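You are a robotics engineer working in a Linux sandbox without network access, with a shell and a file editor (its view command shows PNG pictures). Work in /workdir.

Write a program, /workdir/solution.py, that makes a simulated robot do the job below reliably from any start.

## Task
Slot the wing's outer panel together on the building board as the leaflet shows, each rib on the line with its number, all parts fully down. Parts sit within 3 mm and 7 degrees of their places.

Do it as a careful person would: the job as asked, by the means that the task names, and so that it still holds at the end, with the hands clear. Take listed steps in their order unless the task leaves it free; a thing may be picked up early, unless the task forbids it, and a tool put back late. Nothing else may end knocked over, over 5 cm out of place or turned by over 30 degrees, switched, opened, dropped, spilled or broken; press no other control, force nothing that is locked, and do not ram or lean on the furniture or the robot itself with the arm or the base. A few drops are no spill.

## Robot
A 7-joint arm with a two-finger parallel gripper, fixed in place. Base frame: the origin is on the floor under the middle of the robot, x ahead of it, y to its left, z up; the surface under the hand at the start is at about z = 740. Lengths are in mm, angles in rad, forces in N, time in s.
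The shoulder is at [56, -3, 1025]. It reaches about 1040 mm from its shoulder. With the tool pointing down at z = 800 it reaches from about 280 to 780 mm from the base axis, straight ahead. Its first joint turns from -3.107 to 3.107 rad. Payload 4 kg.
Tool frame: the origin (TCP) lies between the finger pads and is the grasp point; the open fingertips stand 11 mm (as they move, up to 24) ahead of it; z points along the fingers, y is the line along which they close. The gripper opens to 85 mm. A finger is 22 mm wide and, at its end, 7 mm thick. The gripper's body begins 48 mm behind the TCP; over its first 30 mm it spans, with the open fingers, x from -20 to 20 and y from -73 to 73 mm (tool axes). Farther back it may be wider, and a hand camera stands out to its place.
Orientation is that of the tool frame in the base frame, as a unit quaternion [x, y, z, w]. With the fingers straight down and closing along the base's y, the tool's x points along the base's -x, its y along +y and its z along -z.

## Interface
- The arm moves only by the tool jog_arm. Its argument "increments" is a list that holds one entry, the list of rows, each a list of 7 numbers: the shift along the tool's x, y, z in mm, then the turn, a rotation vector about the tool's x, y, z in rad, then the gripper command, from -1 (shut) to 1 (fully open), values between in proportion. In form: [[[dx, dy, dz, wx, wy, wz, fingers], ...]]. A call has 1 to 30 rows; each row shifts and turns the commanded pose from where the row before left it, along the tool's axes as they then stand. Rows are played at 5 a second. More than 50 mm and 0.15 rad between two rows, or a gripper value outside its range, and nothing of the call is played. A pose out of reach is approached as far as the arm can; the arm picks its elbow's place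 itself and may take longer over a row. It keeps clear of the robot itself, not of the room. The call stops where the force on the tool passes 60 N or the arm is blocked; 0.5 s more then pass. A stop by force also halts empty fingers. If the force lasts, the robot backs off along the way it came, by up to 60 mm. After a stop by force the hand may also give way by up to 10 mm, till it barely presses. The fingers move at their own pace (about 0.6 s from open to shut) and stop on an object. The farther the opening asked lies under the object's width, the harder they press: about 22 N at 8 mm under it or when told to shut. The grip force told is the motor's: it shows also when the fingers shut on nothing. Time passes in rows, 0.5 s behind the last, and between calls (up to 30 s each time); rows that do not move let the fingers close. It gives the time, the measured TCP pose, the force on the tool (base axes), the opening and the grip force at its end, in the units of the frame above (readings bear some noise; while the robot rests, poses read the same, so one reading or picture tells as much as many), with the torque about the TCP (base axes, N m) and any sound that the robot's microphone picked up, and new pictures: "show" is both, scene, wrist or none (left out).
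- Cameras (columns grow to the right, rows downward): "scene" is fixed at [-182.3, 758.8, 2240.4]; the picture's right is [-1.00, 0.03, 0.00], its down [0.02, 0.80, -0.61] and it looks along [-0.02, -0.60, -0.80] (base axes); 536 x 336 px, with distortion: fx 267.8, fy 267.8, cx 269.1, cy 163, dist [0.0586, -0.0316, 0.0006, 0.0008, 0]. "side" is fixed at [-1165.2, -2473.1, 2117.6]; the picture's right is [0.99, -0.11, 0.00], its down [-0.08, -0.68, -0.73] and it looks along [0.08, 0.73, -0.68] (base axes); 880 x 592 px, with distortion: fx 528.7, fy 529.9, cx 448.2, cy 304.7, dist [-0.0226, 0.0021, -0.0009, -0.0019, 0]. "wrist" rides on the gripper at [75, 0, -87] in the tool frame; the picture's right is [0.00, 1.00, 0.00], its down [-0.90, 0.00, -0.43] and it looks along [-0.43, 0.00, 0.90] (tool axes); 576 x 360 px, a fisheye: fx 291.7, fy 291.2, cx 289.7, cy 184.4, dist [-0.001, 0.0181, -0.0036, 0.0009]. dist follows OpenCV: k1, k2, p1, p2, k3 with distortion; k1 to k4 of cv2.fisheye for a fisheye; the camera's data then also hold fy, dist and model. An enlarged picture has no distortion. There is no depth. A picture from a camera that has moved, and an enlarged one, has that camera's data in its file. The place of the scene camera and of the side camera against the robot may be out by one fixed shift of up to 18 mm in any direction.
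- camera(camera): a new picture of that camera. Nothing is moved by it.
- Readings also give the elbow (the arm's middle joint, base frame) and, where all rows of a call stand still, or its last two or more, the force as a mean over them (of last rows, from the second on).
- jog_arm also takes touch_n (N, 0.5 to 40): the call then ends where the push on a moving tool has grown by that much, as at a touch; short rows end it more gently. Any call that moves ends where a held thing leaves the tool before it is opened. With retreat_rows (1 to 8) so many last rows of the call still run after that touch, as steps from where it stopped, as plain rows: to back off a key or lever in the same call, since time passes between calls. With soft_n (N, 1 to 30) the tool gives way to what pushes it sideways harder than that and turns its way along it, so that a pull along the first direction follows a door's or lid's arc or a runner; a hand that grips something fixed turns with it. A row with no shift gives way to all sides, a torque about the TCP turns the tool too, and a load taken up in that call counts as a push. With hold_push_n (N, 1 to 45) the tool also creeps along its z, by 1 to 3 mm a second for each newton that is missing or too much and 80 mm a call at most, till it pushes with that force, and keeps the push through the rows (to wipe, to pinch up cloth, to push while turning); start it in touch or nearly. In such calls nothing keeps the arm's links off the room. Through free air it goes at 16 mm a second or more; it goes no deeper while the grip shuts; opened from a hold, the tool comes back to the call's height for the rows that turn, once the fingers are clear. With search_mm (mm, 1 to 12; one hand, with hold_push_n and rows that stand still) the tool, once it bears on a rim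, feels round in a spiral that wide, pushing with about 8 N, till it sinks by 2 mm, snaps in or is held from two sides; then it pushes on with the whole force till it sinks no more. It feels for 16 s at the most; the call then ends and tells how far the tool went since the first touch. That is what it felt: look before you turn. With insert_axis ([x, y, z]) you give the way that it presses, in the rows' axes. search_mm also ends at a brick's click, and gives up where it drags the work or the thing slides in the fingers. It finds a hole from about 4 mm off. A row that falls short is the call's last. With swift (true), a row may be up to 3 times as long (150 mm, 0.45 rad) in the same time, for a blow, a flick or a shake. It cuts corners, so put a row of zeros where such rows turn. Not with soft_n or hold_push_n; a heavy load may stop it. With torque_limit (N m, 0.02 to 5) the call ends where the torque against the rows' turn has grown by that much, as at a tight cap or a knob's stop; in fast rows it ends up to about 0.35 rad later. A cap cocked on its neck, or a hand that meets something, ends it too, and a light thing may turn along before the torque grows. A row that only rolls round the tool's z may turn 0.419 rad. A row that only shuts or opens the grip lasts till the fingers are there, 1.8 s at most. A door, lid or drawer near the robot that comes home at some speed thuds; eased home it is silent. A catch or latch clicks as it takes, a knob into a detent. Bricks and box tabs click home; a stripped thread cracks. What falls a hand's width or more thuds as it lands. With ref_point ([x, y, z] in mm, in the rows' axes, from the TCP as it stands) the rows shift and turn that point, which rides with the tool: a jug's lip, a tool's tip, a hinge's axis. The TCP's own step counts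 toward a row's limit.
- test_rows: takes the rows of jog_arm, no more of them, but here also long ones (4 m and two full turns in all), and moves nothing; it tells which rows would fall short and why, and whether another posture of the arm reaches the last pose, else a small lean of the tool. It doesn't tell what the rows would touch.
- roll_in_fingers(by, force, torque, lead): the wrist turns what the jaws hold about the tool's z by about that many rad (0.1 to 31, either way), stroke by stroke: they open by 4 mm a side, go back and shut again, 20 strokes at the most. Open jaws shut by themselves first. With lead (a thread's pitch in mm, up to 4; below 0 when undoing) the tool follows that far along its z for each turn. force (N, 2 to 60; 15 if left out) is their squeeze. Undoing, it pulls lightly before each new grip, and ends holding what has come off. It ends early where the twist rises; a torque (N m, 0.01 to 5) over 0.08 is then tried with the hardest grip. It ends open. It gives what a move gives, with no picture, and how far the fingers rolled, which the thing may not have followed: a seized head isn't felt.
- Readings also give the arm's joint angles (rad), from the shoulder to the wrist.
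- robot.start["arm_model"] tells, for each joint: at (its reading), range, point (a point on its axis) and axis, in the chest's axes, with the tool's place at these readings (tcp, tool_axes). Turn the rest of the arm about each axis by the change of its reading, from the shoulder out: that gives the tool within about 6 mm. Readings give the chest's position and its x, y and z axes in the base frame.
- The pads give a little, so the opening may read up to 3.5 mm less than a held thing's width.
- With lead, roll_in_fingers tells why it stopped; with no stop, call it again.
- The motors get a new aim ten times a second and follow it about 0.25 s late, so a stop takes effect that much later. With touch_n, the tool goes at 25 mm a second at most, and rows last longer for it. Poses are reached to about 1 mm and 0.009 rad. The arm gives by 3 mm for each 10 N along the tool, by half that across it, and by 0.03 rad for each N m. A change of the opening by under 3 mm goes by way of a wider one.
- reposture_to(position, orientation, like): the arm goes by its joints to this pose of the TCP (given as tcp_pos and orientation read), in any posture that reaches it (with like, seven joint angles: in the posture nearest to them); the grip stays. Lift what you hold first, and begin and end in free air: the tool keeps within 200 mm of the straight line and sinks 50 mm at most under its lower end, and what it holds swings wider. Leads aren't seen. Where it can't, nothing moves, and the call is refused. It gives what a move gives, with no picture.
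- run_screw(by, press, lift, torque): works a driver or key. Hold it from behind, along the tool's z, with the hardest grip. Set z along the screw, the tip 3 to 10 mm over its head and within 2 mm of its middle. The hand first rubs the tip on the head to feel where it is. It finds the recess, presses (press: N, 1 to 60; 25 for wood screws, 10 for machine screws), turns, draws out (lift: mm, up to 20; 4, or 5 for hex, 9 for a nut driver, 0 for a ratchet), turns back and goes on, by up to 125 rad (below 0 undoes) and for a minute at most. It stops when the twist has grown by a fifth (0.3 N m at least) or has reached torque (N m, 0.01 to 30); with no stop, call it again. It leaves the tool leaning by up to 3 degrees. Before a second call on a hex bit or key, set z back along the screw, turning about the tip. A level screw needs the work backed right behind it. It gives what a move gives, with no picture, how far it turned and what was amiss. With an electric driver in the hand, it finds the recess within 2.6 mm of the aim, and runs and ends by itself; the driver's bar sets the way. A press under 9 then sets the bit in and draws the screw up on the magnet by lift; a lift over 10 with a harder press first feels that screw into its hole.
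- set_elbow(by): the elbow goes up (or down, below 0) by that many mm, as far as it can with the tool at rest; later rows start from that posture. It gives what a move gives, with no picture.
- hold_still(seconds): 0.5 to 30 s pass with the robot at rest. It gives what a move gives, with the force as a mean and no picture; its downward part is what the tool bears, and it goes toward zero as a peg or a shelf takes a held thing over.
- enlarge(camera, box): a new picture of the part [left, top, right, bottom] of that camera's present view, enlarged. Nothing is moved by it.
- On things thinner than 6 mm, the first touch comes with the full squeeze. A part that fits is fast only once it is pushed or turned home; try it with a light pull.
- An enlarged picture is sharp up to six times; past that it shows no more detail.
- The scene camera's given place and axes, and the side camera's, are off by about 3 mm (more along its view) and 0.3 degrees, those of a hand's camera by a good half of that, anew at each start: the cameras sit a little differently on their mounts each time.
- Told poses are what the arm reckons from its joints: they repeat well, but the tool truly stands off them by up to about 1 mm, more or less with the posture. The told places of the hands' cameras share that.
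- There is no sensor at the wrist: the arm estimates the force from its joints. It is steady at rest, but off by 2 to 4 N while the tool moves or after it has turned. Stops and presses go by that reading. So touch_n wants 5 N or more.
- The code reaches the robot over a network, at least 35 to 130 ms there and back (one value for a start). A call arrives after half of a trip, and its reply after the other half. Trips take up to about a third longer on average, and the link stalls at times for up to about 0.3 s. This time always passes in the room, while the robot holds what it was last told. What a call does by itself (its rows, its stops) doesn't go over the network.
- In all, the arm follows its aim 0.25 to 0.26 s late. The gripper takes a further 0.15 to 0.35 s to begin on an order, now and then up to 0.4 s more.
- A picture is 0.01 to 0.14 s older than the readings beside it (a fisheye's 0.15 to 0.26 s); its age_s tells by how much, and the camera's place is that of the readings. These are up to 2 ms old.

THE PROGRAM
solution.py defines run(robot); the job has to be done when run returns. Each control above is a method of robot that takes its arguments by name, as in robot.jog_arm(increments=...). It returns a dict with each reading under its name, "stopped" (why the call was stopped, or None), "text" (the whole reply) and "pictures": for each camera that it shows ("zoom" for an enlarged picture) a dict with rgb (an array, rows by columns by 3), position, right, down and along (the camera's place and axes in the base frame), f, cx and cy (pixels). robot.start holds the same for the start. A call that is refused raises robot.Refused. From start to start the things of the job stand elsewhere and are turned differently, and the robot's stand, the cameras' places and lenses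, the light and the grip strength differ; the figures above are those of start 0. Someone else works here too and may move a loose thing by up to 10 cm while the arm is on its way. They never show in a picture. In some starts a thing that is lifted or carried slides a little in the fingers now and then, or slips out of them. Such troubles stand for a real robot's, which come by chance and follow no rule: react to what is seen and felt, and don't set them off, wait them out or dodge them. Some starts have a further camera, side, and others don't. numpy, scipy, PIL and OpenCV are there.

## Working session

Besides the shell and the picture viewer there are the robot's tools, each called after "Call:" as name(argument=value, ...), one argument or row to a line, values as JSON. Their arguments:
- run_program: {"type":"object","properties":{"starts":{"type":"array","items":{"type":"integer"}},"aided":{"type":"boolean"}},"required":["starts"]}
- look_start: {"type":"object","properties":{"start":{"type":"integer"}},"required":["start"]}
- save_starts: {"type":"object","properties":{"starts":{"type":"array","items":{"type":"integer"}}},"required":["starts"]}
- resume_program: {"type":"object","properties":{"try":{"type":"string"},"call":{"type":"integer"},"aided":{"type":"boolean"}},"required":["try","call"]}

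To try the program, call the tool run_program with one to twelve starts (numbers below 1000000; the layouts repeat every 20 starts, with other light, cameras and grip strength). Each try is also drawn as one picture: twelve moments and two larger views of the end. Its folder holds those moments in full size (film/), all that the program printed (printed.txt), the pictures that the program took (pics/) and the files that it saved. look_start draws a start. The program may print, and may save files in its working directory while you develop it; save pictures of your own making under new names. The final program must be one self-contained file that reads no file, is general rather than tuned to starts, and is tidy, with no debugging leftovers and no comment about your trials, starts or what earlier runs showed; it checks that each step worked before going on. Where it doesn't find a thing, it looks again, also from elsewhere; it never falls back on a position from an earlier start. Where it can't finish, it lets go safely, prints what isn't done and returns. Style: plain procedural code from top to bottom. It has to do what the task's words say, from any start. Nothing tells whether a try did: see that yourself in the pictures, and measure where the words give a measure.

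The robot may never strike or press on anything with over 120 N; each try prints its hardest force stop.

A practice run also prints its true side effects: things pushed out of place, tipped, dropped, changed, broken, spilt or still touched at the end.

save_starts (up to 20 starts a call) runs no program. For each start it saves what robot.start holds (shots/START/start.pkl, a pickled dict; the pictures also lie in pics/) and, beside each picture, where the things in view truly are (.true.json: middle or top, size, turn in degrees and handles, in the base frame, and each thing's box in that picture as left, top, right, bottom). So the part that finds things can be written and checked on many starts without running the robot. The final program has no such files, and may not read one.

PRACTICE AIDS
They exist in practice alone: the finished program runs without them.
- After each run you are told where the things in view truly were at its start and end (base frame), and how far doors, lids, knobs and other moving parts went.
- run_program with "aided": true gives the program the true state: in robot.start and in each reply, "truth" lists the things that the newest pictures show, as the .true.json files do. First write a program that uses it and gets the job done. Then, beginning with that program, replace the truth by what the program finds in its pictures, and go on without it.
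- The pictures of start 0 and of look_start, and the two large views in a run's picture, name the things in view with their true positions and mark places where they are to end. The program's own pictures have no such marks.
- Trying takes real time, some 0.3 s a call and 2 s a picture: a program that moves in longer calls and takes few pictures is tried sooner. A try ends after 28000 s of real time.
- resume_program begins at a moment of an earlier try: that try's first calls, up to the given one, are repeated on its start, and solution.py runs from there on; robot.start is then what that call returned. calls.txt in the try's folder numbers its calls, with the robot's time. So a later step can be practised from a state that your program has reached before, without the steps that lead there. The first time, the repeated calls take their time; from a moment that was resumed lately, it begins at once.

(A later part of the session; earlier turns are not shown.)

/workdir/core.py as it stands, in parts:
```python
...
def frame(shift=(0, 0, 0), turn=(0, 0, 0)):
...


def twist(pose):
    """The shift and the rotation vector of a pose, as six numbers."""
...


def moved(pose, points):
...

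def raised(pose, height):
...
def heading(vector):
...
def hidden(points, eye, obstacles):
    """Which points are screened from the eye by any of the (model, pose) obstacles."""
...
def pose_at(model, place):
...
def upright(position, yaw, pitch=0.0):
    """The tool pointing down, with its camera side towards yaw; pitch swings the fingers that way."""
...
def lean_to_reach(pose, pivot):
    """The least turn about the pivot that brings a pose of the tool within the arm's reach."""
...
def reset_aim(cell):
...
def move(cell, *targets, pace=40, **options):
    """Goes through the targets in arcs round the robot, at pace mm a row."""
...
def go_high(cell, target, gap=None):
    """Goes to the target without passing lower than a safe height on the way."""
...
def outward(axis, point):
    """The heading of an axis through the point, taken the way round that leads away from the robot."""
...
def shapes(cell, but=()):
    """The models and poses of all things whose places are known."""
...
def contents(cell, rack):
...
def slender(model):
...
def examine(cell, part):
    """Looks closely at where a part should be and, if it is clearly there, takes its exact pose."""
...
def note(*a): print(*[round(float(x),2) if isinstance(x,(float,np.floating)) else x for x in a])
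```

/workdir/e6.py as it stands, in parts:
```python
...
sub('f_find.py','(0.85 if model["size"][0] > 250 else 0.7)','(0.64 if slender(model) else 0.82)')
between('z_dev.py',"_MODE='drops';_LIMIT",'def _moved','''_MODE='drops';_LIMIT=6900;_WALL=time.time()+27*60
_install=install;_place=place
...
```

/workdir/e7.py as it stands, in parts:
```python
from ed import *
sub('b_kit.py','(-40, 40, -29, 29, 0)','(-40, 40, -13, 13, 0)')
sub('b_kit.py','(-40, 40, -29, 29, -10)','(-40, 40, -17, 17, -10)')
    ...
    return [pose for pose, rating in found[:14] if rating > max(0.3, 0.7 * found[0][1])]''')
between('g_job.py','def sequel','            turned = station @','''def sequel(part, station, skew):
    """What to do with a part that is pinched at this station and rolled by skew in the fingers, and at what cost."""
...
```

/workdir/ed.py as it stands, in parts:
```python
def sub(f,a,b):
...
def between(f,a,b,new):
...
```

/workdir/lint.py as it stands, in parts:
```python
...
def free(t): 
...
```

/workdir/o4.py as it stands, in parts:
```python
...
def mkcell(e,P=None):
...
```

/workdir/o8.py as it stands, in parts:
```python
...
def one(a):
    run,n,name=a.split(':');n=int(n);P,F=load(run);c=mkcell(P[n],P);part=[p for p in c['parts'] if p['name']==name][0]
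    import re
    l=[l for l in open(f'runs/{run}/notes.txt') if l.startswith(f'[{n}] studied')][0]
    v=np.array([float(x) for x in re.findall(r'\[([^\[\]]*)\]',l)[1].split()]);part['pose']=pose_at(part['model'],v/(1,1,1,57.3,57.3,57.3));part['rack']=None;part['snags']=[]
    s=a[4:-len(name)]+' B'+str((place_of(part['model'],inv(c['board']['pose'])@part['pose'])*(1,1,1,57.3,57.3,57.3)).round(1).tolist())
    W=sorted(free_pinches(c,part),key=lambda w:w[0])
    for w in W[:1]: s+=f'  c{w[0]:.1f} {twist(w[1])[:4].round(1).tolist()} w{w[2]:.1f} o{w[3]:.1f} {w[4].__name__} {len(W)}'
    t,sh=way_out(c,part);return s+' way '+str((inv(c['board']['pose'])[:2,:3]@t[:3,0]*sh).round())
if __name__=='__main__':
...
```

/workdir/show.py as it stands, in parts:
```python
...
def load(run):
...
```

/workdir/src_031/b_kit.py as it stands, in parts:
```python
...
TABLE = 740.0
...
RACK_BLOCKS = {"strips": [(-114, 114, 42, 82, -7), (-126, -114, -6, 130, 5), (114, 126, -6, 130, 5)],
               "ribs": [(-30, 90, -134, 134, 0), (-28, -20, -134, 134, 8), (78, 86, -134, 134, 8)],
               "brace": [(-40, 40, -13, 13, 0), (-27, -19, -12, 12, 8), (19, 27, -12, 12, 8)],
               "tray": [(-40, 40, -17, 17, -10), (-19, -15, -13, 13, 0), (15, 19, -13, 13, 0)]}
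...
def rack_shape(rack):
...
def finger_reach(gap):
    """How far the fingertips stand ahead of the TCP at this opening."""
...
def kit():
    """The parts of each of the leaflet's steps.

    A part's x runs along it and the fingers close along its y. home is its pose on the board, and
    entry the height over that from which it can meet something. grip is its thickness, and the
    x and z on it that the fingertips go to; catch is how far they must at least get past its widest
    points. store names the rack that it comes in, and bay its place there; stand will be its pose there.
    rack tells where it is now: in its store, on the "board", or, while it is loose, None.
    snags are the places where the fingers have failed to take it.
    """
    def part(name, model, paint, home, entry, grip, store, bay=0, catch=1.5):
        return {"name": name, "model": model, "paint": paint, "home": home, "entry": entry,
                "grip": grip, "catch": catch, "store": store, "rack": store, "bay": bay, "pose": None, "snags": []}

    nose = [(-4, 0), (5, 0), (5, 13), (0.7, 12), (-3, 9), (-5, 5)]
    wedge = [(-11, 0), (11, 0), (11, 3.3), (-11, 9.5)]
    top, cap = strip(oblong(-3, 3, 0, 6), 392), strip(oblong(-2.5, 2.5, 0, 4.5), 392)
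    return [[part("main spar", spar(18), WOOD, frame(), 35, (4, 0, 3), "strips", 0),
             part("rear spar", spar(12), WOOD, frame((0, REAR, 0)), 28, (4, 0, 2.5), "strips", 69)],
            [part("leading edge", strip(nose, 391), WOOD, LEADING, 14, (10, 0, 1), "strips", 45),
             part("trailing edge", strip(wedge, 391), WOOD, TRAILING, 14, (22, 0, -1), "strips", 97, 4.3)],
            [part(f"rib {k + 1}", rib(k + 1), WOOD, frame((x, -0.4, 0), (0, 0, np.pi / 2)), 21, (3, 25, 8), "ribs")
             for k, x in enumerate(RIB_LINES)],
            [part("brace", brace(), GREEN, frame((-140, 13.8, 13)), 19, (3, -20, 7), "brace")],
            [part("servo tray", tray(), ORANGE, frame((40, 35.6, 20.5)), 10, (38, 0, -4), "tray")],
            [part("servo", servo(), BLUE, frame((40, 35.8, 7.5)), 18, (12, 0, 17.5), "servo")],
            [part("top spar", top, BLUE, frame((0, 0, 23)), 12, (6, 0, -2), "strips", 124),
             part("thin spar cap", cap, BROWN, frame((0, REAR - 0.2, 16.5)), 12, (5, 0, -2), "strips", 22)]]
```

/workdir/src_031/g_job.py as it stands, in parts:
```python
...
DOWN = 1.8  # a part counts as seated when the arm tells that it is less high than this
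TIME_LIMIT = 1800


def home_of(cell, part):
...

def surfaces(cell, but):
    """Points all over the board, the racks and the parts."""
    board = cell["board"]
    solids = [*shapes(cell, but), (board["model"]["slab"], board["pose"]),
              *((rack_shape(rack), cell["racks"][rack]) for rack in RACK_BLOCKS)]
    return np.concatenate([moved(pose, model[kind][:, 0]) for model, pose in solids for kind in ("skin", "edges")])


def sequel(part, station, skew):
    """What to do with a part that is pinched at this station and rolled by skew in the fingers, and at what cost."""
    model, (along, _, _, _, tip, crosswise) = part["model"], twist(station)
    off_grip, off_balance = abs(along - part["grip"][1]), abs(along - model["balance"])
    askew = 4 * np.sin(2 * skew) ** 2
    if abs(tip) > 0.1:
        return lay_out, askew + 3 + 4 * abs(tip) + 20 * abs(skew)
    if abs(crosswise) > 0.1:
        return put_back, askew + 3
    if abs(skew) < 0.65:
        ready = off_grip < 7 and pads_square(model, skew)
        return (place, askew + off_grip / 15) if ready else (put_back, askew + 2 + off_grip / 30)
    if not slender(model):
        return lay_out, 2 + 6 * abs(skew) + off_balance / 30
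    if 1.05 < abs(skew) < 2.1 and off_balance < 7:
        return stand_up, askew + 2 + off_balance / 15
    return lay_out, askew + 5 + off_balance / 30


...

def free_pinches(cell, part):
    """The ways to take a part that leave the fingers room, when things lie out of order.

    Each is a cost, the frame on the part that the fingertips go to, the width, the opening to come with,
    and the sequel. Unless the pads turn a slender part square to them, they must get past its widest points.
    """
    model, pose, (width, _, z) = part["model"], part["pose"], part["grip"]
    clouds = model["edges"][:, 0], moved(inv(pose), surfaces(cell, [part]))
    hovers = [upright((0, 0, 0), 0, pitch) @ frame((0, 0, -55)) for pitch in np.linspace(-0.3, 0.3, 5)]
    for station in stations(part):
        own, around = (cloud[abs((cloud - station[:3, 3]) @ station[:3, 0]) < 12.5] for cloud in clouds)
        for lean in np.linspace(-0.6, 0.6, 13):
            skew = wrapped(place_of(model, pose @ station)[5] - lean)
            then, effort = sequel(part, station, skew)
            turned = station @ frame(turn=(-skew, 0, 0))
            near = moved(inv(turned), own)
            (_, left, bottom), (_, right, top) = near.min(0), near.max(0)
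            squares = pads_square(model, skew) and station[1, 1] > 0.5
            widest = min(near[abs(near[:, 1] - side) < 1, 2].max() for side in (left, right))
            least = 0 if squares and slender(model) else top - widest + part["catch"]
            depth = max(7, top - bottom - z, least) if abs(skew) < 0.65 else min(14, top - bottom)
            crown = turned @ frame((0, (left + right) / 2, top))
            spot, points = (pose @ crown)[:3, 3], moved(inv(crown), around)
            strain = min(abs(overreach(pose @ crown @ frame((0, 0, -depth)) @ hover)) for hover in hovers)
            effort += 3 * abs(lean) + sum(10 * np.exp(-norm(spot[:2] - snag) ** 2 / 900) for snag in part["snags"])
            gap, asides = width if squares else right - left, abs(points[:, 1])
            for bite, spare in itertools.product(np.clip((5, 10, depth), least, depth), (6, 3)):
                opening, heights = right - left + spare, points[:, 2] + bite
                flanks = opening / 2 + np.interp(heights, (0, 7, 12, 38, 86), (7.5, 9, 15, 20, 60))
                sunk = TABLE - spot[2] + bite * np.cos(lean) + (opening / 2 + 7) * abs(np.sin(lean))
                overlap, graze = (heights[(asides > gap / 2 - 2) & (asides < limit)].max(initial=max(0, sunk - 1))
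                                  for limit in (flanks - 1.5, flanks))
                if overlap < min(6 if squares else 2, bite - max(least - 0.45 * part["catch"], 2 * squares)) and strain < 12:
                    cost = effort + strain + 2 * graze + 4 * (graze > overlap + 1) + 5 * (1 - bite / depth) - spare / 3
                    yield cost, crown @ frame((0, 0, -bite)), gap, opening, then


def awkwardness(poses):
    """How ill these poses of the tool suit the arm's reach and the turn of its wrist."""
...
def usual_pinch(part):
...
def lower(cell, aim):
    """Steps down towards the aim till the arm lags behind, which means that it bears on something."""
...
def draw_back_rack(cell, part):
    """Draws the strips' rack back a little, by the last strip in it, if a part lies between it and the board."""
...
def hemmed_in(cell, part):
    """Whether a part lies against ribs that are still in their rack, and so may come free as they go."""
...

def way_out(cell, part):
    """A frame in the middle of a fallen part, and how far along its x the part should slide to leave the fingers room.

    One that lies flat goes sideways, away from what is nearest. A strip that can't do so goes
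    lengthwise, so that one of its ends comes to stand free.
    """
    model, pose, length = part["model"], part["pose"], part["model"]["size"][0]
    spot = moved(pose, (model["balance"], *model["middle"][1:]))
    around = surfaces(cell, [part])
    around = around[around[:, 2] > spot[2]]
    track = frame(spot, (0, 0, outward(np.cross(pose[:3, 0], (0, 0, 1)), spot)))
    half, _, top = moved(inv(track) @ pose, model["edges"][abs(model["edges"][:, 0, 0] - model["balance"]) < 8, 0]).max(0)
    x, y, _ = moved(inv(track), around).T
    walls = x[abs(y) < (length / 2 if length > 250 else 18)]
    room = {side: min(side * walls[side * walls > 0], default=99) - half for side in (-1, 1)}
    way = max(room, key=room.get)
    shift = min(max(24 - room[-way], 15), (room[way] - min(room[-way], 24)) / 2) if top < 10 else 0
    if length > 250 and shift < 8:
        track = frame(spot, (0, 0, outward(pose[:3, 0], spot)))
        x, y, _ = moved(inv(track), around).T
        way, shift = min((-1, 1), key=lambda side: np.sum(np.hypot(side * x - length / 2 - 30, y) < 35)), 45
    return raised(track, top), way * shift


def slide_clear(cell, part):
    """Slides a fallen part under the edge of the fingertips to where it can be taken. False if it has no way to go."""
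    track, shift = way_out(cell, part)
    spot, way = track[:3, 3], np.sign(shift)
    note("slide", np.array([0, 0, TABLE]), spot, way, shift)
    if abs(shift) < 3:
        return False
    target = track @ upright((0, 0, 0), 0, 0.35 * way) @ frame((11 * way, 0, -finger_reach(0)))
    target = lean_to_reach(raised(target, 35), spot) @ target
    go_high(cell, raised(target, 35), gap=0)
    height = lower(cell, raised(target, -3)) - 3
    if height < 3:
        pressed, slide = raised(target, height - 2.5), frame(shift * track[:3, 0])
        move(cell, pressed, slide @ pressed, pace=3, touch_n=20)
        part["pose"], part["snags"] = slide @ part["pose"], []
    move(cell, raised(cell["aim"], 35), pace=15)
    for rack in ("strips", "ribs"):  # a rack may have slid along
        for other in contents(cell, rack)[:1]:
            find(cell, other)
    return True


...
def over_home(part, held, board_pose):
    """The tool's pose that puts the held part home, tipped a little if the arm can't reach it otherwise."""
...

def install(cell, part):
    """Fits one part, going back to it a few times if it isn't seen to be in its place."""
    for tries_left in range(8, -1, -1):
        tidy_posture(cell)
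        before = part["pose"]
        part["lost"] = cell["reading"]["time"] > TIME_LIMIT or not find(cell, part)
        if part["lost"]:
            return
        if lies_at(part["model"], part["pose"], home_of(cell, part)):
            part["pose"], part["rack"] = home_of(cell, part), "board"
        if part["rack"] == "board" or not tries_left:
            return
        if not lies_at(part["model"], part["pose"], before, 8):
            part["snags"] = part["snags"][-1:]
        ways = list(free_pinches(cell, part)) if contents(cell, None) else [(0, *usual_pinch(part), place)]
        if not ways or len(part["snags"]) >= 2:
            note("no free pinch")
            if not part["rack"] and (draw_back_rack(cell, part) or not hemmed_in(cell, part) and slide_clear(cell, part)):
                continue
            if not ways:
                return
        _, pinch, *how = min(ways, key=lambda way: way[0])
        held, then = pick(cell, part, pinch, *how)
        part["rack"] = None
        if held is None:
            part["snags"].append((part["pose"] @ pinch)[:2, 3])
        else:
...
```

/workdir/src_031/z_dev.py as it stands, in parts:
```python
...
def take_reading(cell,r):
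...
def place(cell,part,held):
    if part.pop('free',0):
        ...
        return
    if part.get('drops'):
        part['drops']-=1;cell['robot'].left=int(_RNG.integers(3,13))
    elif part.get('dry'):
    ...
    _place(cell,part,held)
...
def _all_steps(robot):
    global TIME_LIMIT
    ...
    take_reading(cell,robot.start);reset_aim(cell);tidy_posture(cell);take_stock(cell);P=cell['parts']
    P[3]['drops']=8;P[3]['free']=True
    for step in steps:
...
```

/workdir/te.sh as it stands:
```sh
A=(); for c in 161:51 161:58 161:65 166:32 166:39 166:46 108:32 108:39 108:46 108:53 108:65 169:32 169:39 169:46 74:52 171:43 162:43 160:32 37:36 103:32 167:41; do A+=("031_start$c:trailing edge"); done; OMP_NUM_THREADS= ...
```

```bash
cd /workdir && cat > e8.py <<'E'
from ed import *
sub('b_kit.py','(22, 0, -1), "strips"','(22, 0, -2), "strips"')
sub('g_job.py','TIME_LIMIT = 1800\n','''TIME_LIMIT = 1800
FLANK = ((0, 7, 12, 38, 86), (7.5, 9, 15, 20, 60))  # heights over a fingertip, and how thick the finger is there
''')
sub('g_job.py','np.interp(heights, (0, 7, 12, 38, 86), (7.5, 9, 15, 20, 60))','np.interp(heights, *FLANK)')
between('g_job.py','def surfaces(','def sequel(','''def scenery(cell, part):
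    """The models and poses of the board, the racks and all the other parts."""
    board = cell["board"]
    return [*shapes(cell, [part]), (board["model"]["slab"], board["pose"]),
            *((rack_shape(rack), cell["racks"][rack]) for rack in RACK_BLOCKS)]


def surfaces(solids):
    """Points all over the (model, pose) solids."""
    return np.concatenate([moved(pose, model[kind][:, 0]) for model, pose in solids for kind in ("skin", "edges")])


''')
sub('g_job.py','def free_pinches(cell, part):\n    """The ways to take a part that leave','def free_pinches(cell, part, pose):\n    """The ways to take a part in this pose that leave')
sub('g_job.py','''    model, pose, (width, _, z) = part["model"], part["pose"], part["grip"]
    clouds = model["edges"][:, 0], moved(inv(pose), surfaces(cell, [part]))
''','''    model, (width, _, z) = part["model"], part["grip"]
    clouds = surfaces([(model, np.eye(4))]), moved(inv(pose), surfaces(scenery(cell, part)))
''')
sub('g_job.py','''            near = moved(inv(turned), own)
''','''            near = moved(inv(turned), own)
            if not slender(model):  # a wedge that stands on edge is taken by its upper part
                near = near[near[:, 2] > near[:, 2].max() - 15]
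''')
sub('g_job.py','''if abs(skew) < 0.65 else min(14, top - bottom)''','''if abs(skew) < 0.65 else min(14, top - bottom)''')
between('g_job.py','def way_out(','def slide_clear(','''def end_pushes(cell, part):
    """The ways to push a long strip along by one end, so that it can then be taken by the other.

    Each is a cost, a frame in which the shut fingertips meet the strip, and how far they go along its x.
    """
    model, pose, solids = part["model"], part["pose"], scenery(cell, part)
    clouds, core = (surfaces(solids), surfaces([(model, pose)])), model["skin"][:, 0].mean(0)
    for way, shift in itertools.product((-1, 1), (30, 50, 70)):
        tail, head = moved(pose, core + np.outer((-way, way), (model["size"][0] / 2, 0, 0)))
        track = frame(tail, (0, 0, heading(head - tail)))
        slide = frame(shift * track[:3, 0])
        if hidden(head[None], moved(slide, head), solids)[0]:
            continue
        effort = min((pinch[0] for pinch in free_pinches(cell, part, slide @ pose)), default=np.inf)
        around, own = (moved(inv(track), cloud) for cloud in clouds)
        around, own = around[(around[:, 0] > -33) & (around[:, 0] < shift + 3)], own[own[:, 0] < 5]
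        for aside in range(-12, 13, 3):
            floor, crest = ((points[:, 2] - np.interp(abs(points[:, 1] - aside) + margin, *FLANK[::-1]))
                            .max(initial=TABLE - tail[2]) for points, margin in ((around, -1), (own, 2)))
            if crest - floor > 3.5 and effort < np.inf:
                cost = effort + shift / 5 + abs(aside) / 6 - 2 * min(crest - floor, 7)
                yield cost, track @ frame((0, aside, max(floor + 1.2, crest - 7))), shift


def push_along(cell, part):
    """Pushes a long strip along till one of its ends stands free. False if there is no way to."""
    pushes = list(end_pushes(cell, part)) if part["store"] == "strips" else []
    if not pushes:
        return False
    _, track, shift = min(pushes, key=lambda push: push[0] + wariness(part, push[1]))
    target = min((track @ upright((-19, 0, finger_reach(0)), yaw) for yaw in (0, np.pi)),
                 key=lambda pose: awkwardness([pose]))
    target = lean_to_reach(raised(target, 35), track[:3, 3]) @ target
    go_high(cell, raised(target, 35), gap=0)
    target = raised(target, max(0, lower(cell, raised(target, 3.5)) + 3.5))
    move(cell, target, frame((shift + 8) * track[:3, 0]) @ target, pace=5, touch_n=12)
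    gone = max(0, (cell["tool"] - target)[:3, 3] @ track[:3, 0] - 8)
    note("drawn", shift, gone, target[2, 3] - track[2, 3] - 24.3)
    part["pose"] = frame(gone * track[:3, 0]) @ part["pose"]
    part["snags"] = [track[:2, 3]]
    move(cell, raised(frame(-4 * track[:3, 0]) @ cell["aim"], 35), pace=15)
    return True


def way_out(cell, part):
    """A frame on top of a part that lies flat, and how far along its x the part should slide to leave the fingers room."""
    model, pose, length = part["model"], part["pose"], part["model"]["size"][0]
    spot = moved(pose, (model["balance"], *model["middle"][1:]))
    track = frame(spot, (0, 0, outward(np.cross(pose[:3, 0], (0, 0, 1)), spot)))
    half, _, top = moved(inv(track) @ pose, model["edges"][abs(model["edges"][:, 0, 0] - model["balance"]) < 8, 0]).max(0)
    x, y, z = moved(inv(track), surfaces(scenery(cell, part))).T
    walls = x[(z > 0) & (abs(y) < (length / 2 if length > 250 else 18))]
    room = {side: min(side * walls[side * walls > 0], default=99) - half for side in (-1, 1)}
    way = max(room, key=room.get)
    shift = min(max(24 - room[-way], 15), (room[way] - min(room[-way], 24)) / 2) if top < 10 else 0
    return raised(track, top), way * shift


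''')
sub('g_job.py','''        ways = list(free_pinches(cell, part)) if contents(cell, None) else [(0, *usual_pinch(part), place)]
''','''        ways = ways_to_take(cell, part)
''')
sub('g_job.py','''            if not part["rack"] and (draw_back_rack(cell, part) or not hemmed_in(cell, part) and slide_clear(cell, part)):
''','''            stuck = not part["rack"] and not hemmed_in(cell, part)
            if stuck and (draw_back_rack(cell, part) or push_along(cell, part) or slide_clear(cell, part)):
''')
sub('g_job.py','def install(','''def ways_to_take(cell, part):
    """The usual pinch while all is in order, else those that are free, with a fresh look at any strip close by."""
    if not contents(cell, None):
        return [(0, *usual_pinch(part), place)]
    for other in contents(cell, "strips"):
        if not part["rack"] and abs((inv(other["pose"]) @ part["pose"])[1, 3]) < 36:
            examine(cell, other)
    return list(free_pinches(cell, part, part["pose"]))


def install(''')
s=open('o8.py').read().replace("free_pinches(c,part)","free_pinches(c,part,part['pose'])").replace("    t,sh=way_out","""    if not W:
        t0=time.time();E=sorted(end_pushes(c,part),key=lambda w:w[0])
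        for e in E[:1]: s+=f' PUSH c{e[0]:.0f} {twist(inv(c["board"]["pose"])@e[1])[:3].round(1).tolist()} {e[2]} {time.time()-t0:.0f}s'
    t,sh=way_out""")
open('o8.py','w').write(s)
s=open('o4.py').read().replace("free_pinches(c,part)","free_pinches(c,part,part['pose'])");open('o4.py','w').write(s)
E
python3 e8.py && ./build.sh && python3 lint.py core.py | grep -v "^unused [a-z_]* [a-z_]*$"; bash te.sh
```

```text
undefined find trouble
undefined lambda wariness
undefined stand_up snap
undefined place trouble
unused globals ['run']
start161:51: B[14.8, 28.7, 1.3, 2.3, -0.1, -164.3]  c49.4 [85.0, 0.4, 6.3, 2.9] w23.8 o26.8 lay_out 24 way [-0.  2.]
start161:58: B[34.5, 34.4, 0.5, 2.3, -0.1, -164.1] PUSH c16 [-161.0, 29.1, 1.2] 30 6s way [ 0. -3.]
start161:65: B[47.6, 37.9, 1.2, 2.1, -0.1, -164.3]  c23.1 [170.0, 0.4, 6.3, 2.9] w23.8 o29.8 lay_out 111 way [ 0. -6.]
start166:32: B[-18.4, 31.8, 2.6, 1.8, 0.2, 39.0] PUSH c5 [177.0, 36.0, 1.2] 30 5s way [ 0. -2.]
start166:39: B[-22.8, 36.5, 1.2, 1.7, -0.0, -164.1]  c51.3 [-125.0, 0.4, 6.3, 2.9] w23.8 o26.8 lay_out 24 way [ 0. -7.]
start166:46: B[-32.8, 38.1, 0.8, 1.1, -0.0, -164.9] PUSH c16 [162.7, 41.6, 1.2] 30 6s way [ 0. -8.]
start108:32: B[20.8, -16.2, 11.9, -0.4, -0.3, 36.6] PUSH c2 [-174.7, -26.0, 2.4] 30 5s way [-0. -2.]
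start108:39: B[23.2, -15.3, 8.9, -0.8, 0.7, -167.6] PUSH c17 [-172.5, -24.9, 7.3] 30 5s way [-0. -3.]
start108:46: B[24.1, -15.1, 9.5, -0.8, 1.0, -167.9] PUSH c17 [-171.5, -24.7, 8.9] 30 5s way [-0. -3.]
start108:53: B[25.2, -15.3, 9.1, -0.8, 0.9, -168.6] PUSH c17 [-170.4, -24.9, 8.3] 30 5s way [-0. -3.]
start108:65: B[31.2, -114.9, 8.1, 0.6, 0.1, 89.2]  c10.2 [0.0, -2.8, 3.3, -1.7] w6.7 o12.7 lay_out 924 way [-0.  0.]
start169:32: B[7.6, 2.1, 16.9, -0.3, 0.1, 114.7] way [0. 0.]
start169:39: B[-4.2, 21.8, 4.7, -0.5, 0.0, 0.1] PUSH c4 [-199.6, 26.3, 1.2] 50 6s way [0. 9.]
start169:46: B[-3.8, 21.8, 4.5, -0.5, 0.0, -0.4] PUSH c4 [-199.3, 26.3, 1.2] 50 6s way [0. 9.]
start74:52: B[59.3, -112.7, 1.7, -1.3, 0.0, 3.9]  c12.6 [-140.0, 1.8, -3.9, 0.5] w18.0 o21.0 put_back 98 way [-0. -1.]
start171:43: B[15.3, 88.1, 8.0, -2.5, -0.1, 24.5]  c5.9 [-40.0, -1.9, 0.6, -0.4] w24.0 o30.0 put_back 147 way [0. 2.]
start162:43: B[-5.4, 38.4, 4.7, -1.5, 0.0, 0.1]  c37.5 [180.0, -0.0, -1.0, -0.0] w22.0 o25.0 put_back 4 way [-0. -7.]
start160:32: B[-22.6, -17.8, 11.1, 0.6, -0.1, 35.1] PUSH c7 [-218.1, -24.9, 5.1] 50 6s way [ 0. -3.]
start37:36: B[12.6, 21.0, 11.2, -1.2, -0.0, 89.9]  c10.3 [0.0, -2.7, 3.3, -1.7] w6.7 o12.7 lay_out 876 way [0. 0.]
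start103:32: B[-0.8, 27.5, 13.3, -2.4, 0.1, 90.2]  c10.3 [0.0, -2.7, 3.3, -1.7] w6.7 o12.7 lay_out 896 way [0. 0.]
start167:41: B[18.1, 87.9, 10.9, -4.5, -0.1, 89.7]  c20.3 [70.0, -2.8, 3.3, -1.7] w6.7 o12.7 lay_out 184 way [0. 0.]
```

```bash
cd /workdir && python3 - <<'E'
from ed import *
sub('g_job.py','if not slender(model):  # a wedge that stands on edge','if not slender(model) and abs(np.sin(skew)) > 0.9:  # a wedge that stands on edge')
sub('g_job.py','''3 * abs(lean) + sum(10 * np.exp(-norm(spot[:2] - snag) ** 2 / 900) for snag in part["snags"])''','3 * abs(lean) + wariness(part, spot)')
sub('g_job.py','wariness(part, push[1]))','wariness(part, push[1][:3, 3]))')
sub('g_job.py','def free_pinches(','''def wariness(part, spot):
    """The cost of going back to near where the fingers have already been."""
    return sum(10 * np.exp(-norm(spot[:2] - snag) ** 2 / 900) for snag in part["snags"])


def free_pinches(''')
sub('g_job.py','''        if not ways or len(part["snags"]) >= 2:''','''        if all(way[0] > 35 for way in ways) or len(part["snags"]) >= 2:''')
sub('z_dev.py',";P[3]['free']=True","")
sub('z_dev.py','integers(3,13)','integers(6,13)')
sub('z_dev.py','17*60','18*60')
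E
./build.sh && python3 lint.py core.py | grep -v "^unused [a-z_]* [a-z_]*$"
cat > fake.py <<'E'
# runs the handling code against an ideal arm, to catch crashes and refused rows
from o4 import *
import re
class R:
    Refused=RuntimeError
    def __init__(s,T): s.T=T
    def jog_arm(s,increments,**k):
        for r in increments[0]:
            assert norm(r[:3])<=50 and norm(r[3:6])<=0.15 and -1<=r[6]<=1,r
            s.T=s.T@frame(r[:3],r[3:6])
        return s.read(r[6])
    def read(s,g): return {'tcp_pos':s.T[:3,3],'orientation':Rotation.from_matrix(s.T[:3,:3]).as_quat(),'stopped':None,'time':0,'finger_gap':max((g+1)*42.5,s.c.get('load',0)),'contact_force':0,'joint angles':[0,0,0,1,0,1,0]}
def one(a):
    run,n,name=a.split(':');n=int(n);P,F=load(run);c=mkcell(P[n],P);part=[p for p in c['parts'] if p['name']==name][0]
    l=[l for l in open(f'runs/{run}/notes.txt') if l.startswith(f'[{n}] studied')][0]
    v=np.array([float(x) for x in re.findall(r'\[([^\[\]]*)\]',l)[1].split()]);part['pose']=pose_at(part['model'],v/(1,1,1,57.3,57.3,57.3));part['rack']=None;part['snags']=[]
    r=R(P[n]['tool']);r.c=c;c.update(robot=r,gap=0,load=0);take_reading(c,r.read(-1));reset_aim(c)
    core.find=core.examine=lambda *a:True;core.snap=core.trouble=lambda *a:0;core.sight_in=lambda c,p,h:over_home(p,h,c['board']['pose'])
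    o=io.StringIO()
    with contextlib.redirect_stdout(o): install(c,part)
    return a+': '+' | '.join(' '.join(l.split())[:75] for l in o.getvalue().splitlines() if not l.startswith(' down'))+' => '+str(part['rack'])
if __name__=='__main__':
    with Pool(2) as p: print('\n'.join(p.map(one,sys.argv[1:],1)))
E
OMP_NUM_THREADS=1 python3 fake.py "031_start161:58:trailing edge" "031_start37:36:trailing edge" "031_start160:32:trailing edge" "031_start74:52:trailing edge" "030_start141:41:trailing edge" "030_start155:21:servo tray"
```

```text
undefined find trouble
undefined stand_up snap
undefined place trouble
unused globals ['run']
031_start161:58:trailing edge: no free pinch | drawn 30 30.0 0.35 | grasp [-0. 0. 0.] lay_out [170. 0.44 6.31 2.86] 29.76 | laid -2.5 0.03 -2.63 | grasp [ 0. -0. 0.] lay_out [0. 2.03 8.36 2.63] 29.83 | laid -2.5 -0.11 -2.32 | grasp [ 0. -0. -0.] lay_out [0. 2.29 5.67 1.72] 17.62 | laid -2.5 -0.11 -1.41 | grasp [-0. -0. -0.] lay_out [0. 0.38 1.01 1.21] 15.84 | laid -2.5 -0.11 -0.91 | grasp [ 0. 0. -0.] put_back [ 0. 2.11 -4.95 0.31] 27.96 | put back -4.0 | grasp [ 0. -0. 0.] place [ 0. 0.01 -1.04 0. ] 28.01 | seated trailing edge -3.5 => board
031_start37:36:trailing edge: grasp [-0. 0. 0.] lay_out [ 0. -2.74 3.29 -1.67] 12.73 | laid -2.5 0.0 0.97 | grasp [0. 0. 0.] lay_out [ 0. -5.16 -1.77 -0.67] 29.15 | laid -2.5 0.0 0.0 | grasp [-0. 0. 0.] place [ 0. 0. -1. 0.] 28.0 | seated trailing edge -3.5 => board
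031_start160:32:trailing edge: no free pinch | drawn 50 50.0 0.0 | grasp [ 0. -0. -0.] put_back [190. -2.77 -1.59 -0.41] 29.96 | put back -4.0 | grasp [ 0. -0. -0.] place [ 0. 0. -1.01 0. ] 28.0 | seated trailing edge -3.5 => board
031_start74:52:trailing edge: grasp [-0. -0. 0.] put_back [155. 1.2 -3.43 0.23] 25.17 | put back -4.0 | grasp [ 0. 0. -0.] place [ 0. 0.01 -1.04 0. ] 28.01 | seated trailing edge -3.5 => board
030_start141:41:trailing edge: no free pinch | grasp [ 0. 0. -0.] put_back [ 0. 0. -2. 0.] 11 | drawn 158.19 [-21.83 -23.14 -0. ] | grasp [ 0. -0. 0.] lay_out [-130. -0.4 5.44 -3.04] 28.22 | laid -2.5 0.01 2.36 | grasp [-0. 0. 0.] lay_out [-90. -2.61 3.35 -1.76] 12.97 | laid -2.5 0.05 1.12 | grasp [0. 0. 0.] lay_out [-5. -5.17 -1.17 -0.72] 28.82 | laid -2.5 0.0 0.06 | grasp [0. 0. 0.] place [ 0. 0.16 -2.42 0.04] 28.11 | seated trailing edge -3.5 => board
030_start155:21:servo tray: no free pinch | slide [ 0. 0. 740.] [509.3 315.1 742.88] 1.0 5.73 | no free pinch | slide [ 0. 0. 740.] [508.72 320.8 742.88] 0.0 -0.0 | grasp [-0. -0. 0.] put_back [-10. -0.01 -1.93 -0. ] 41.01 | put back -4.0 | grasp [-0. -0. 0.] place [ 0. 0.01 -4.04 0. ] 44.01 | seated servo tray -3.5 => board
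```

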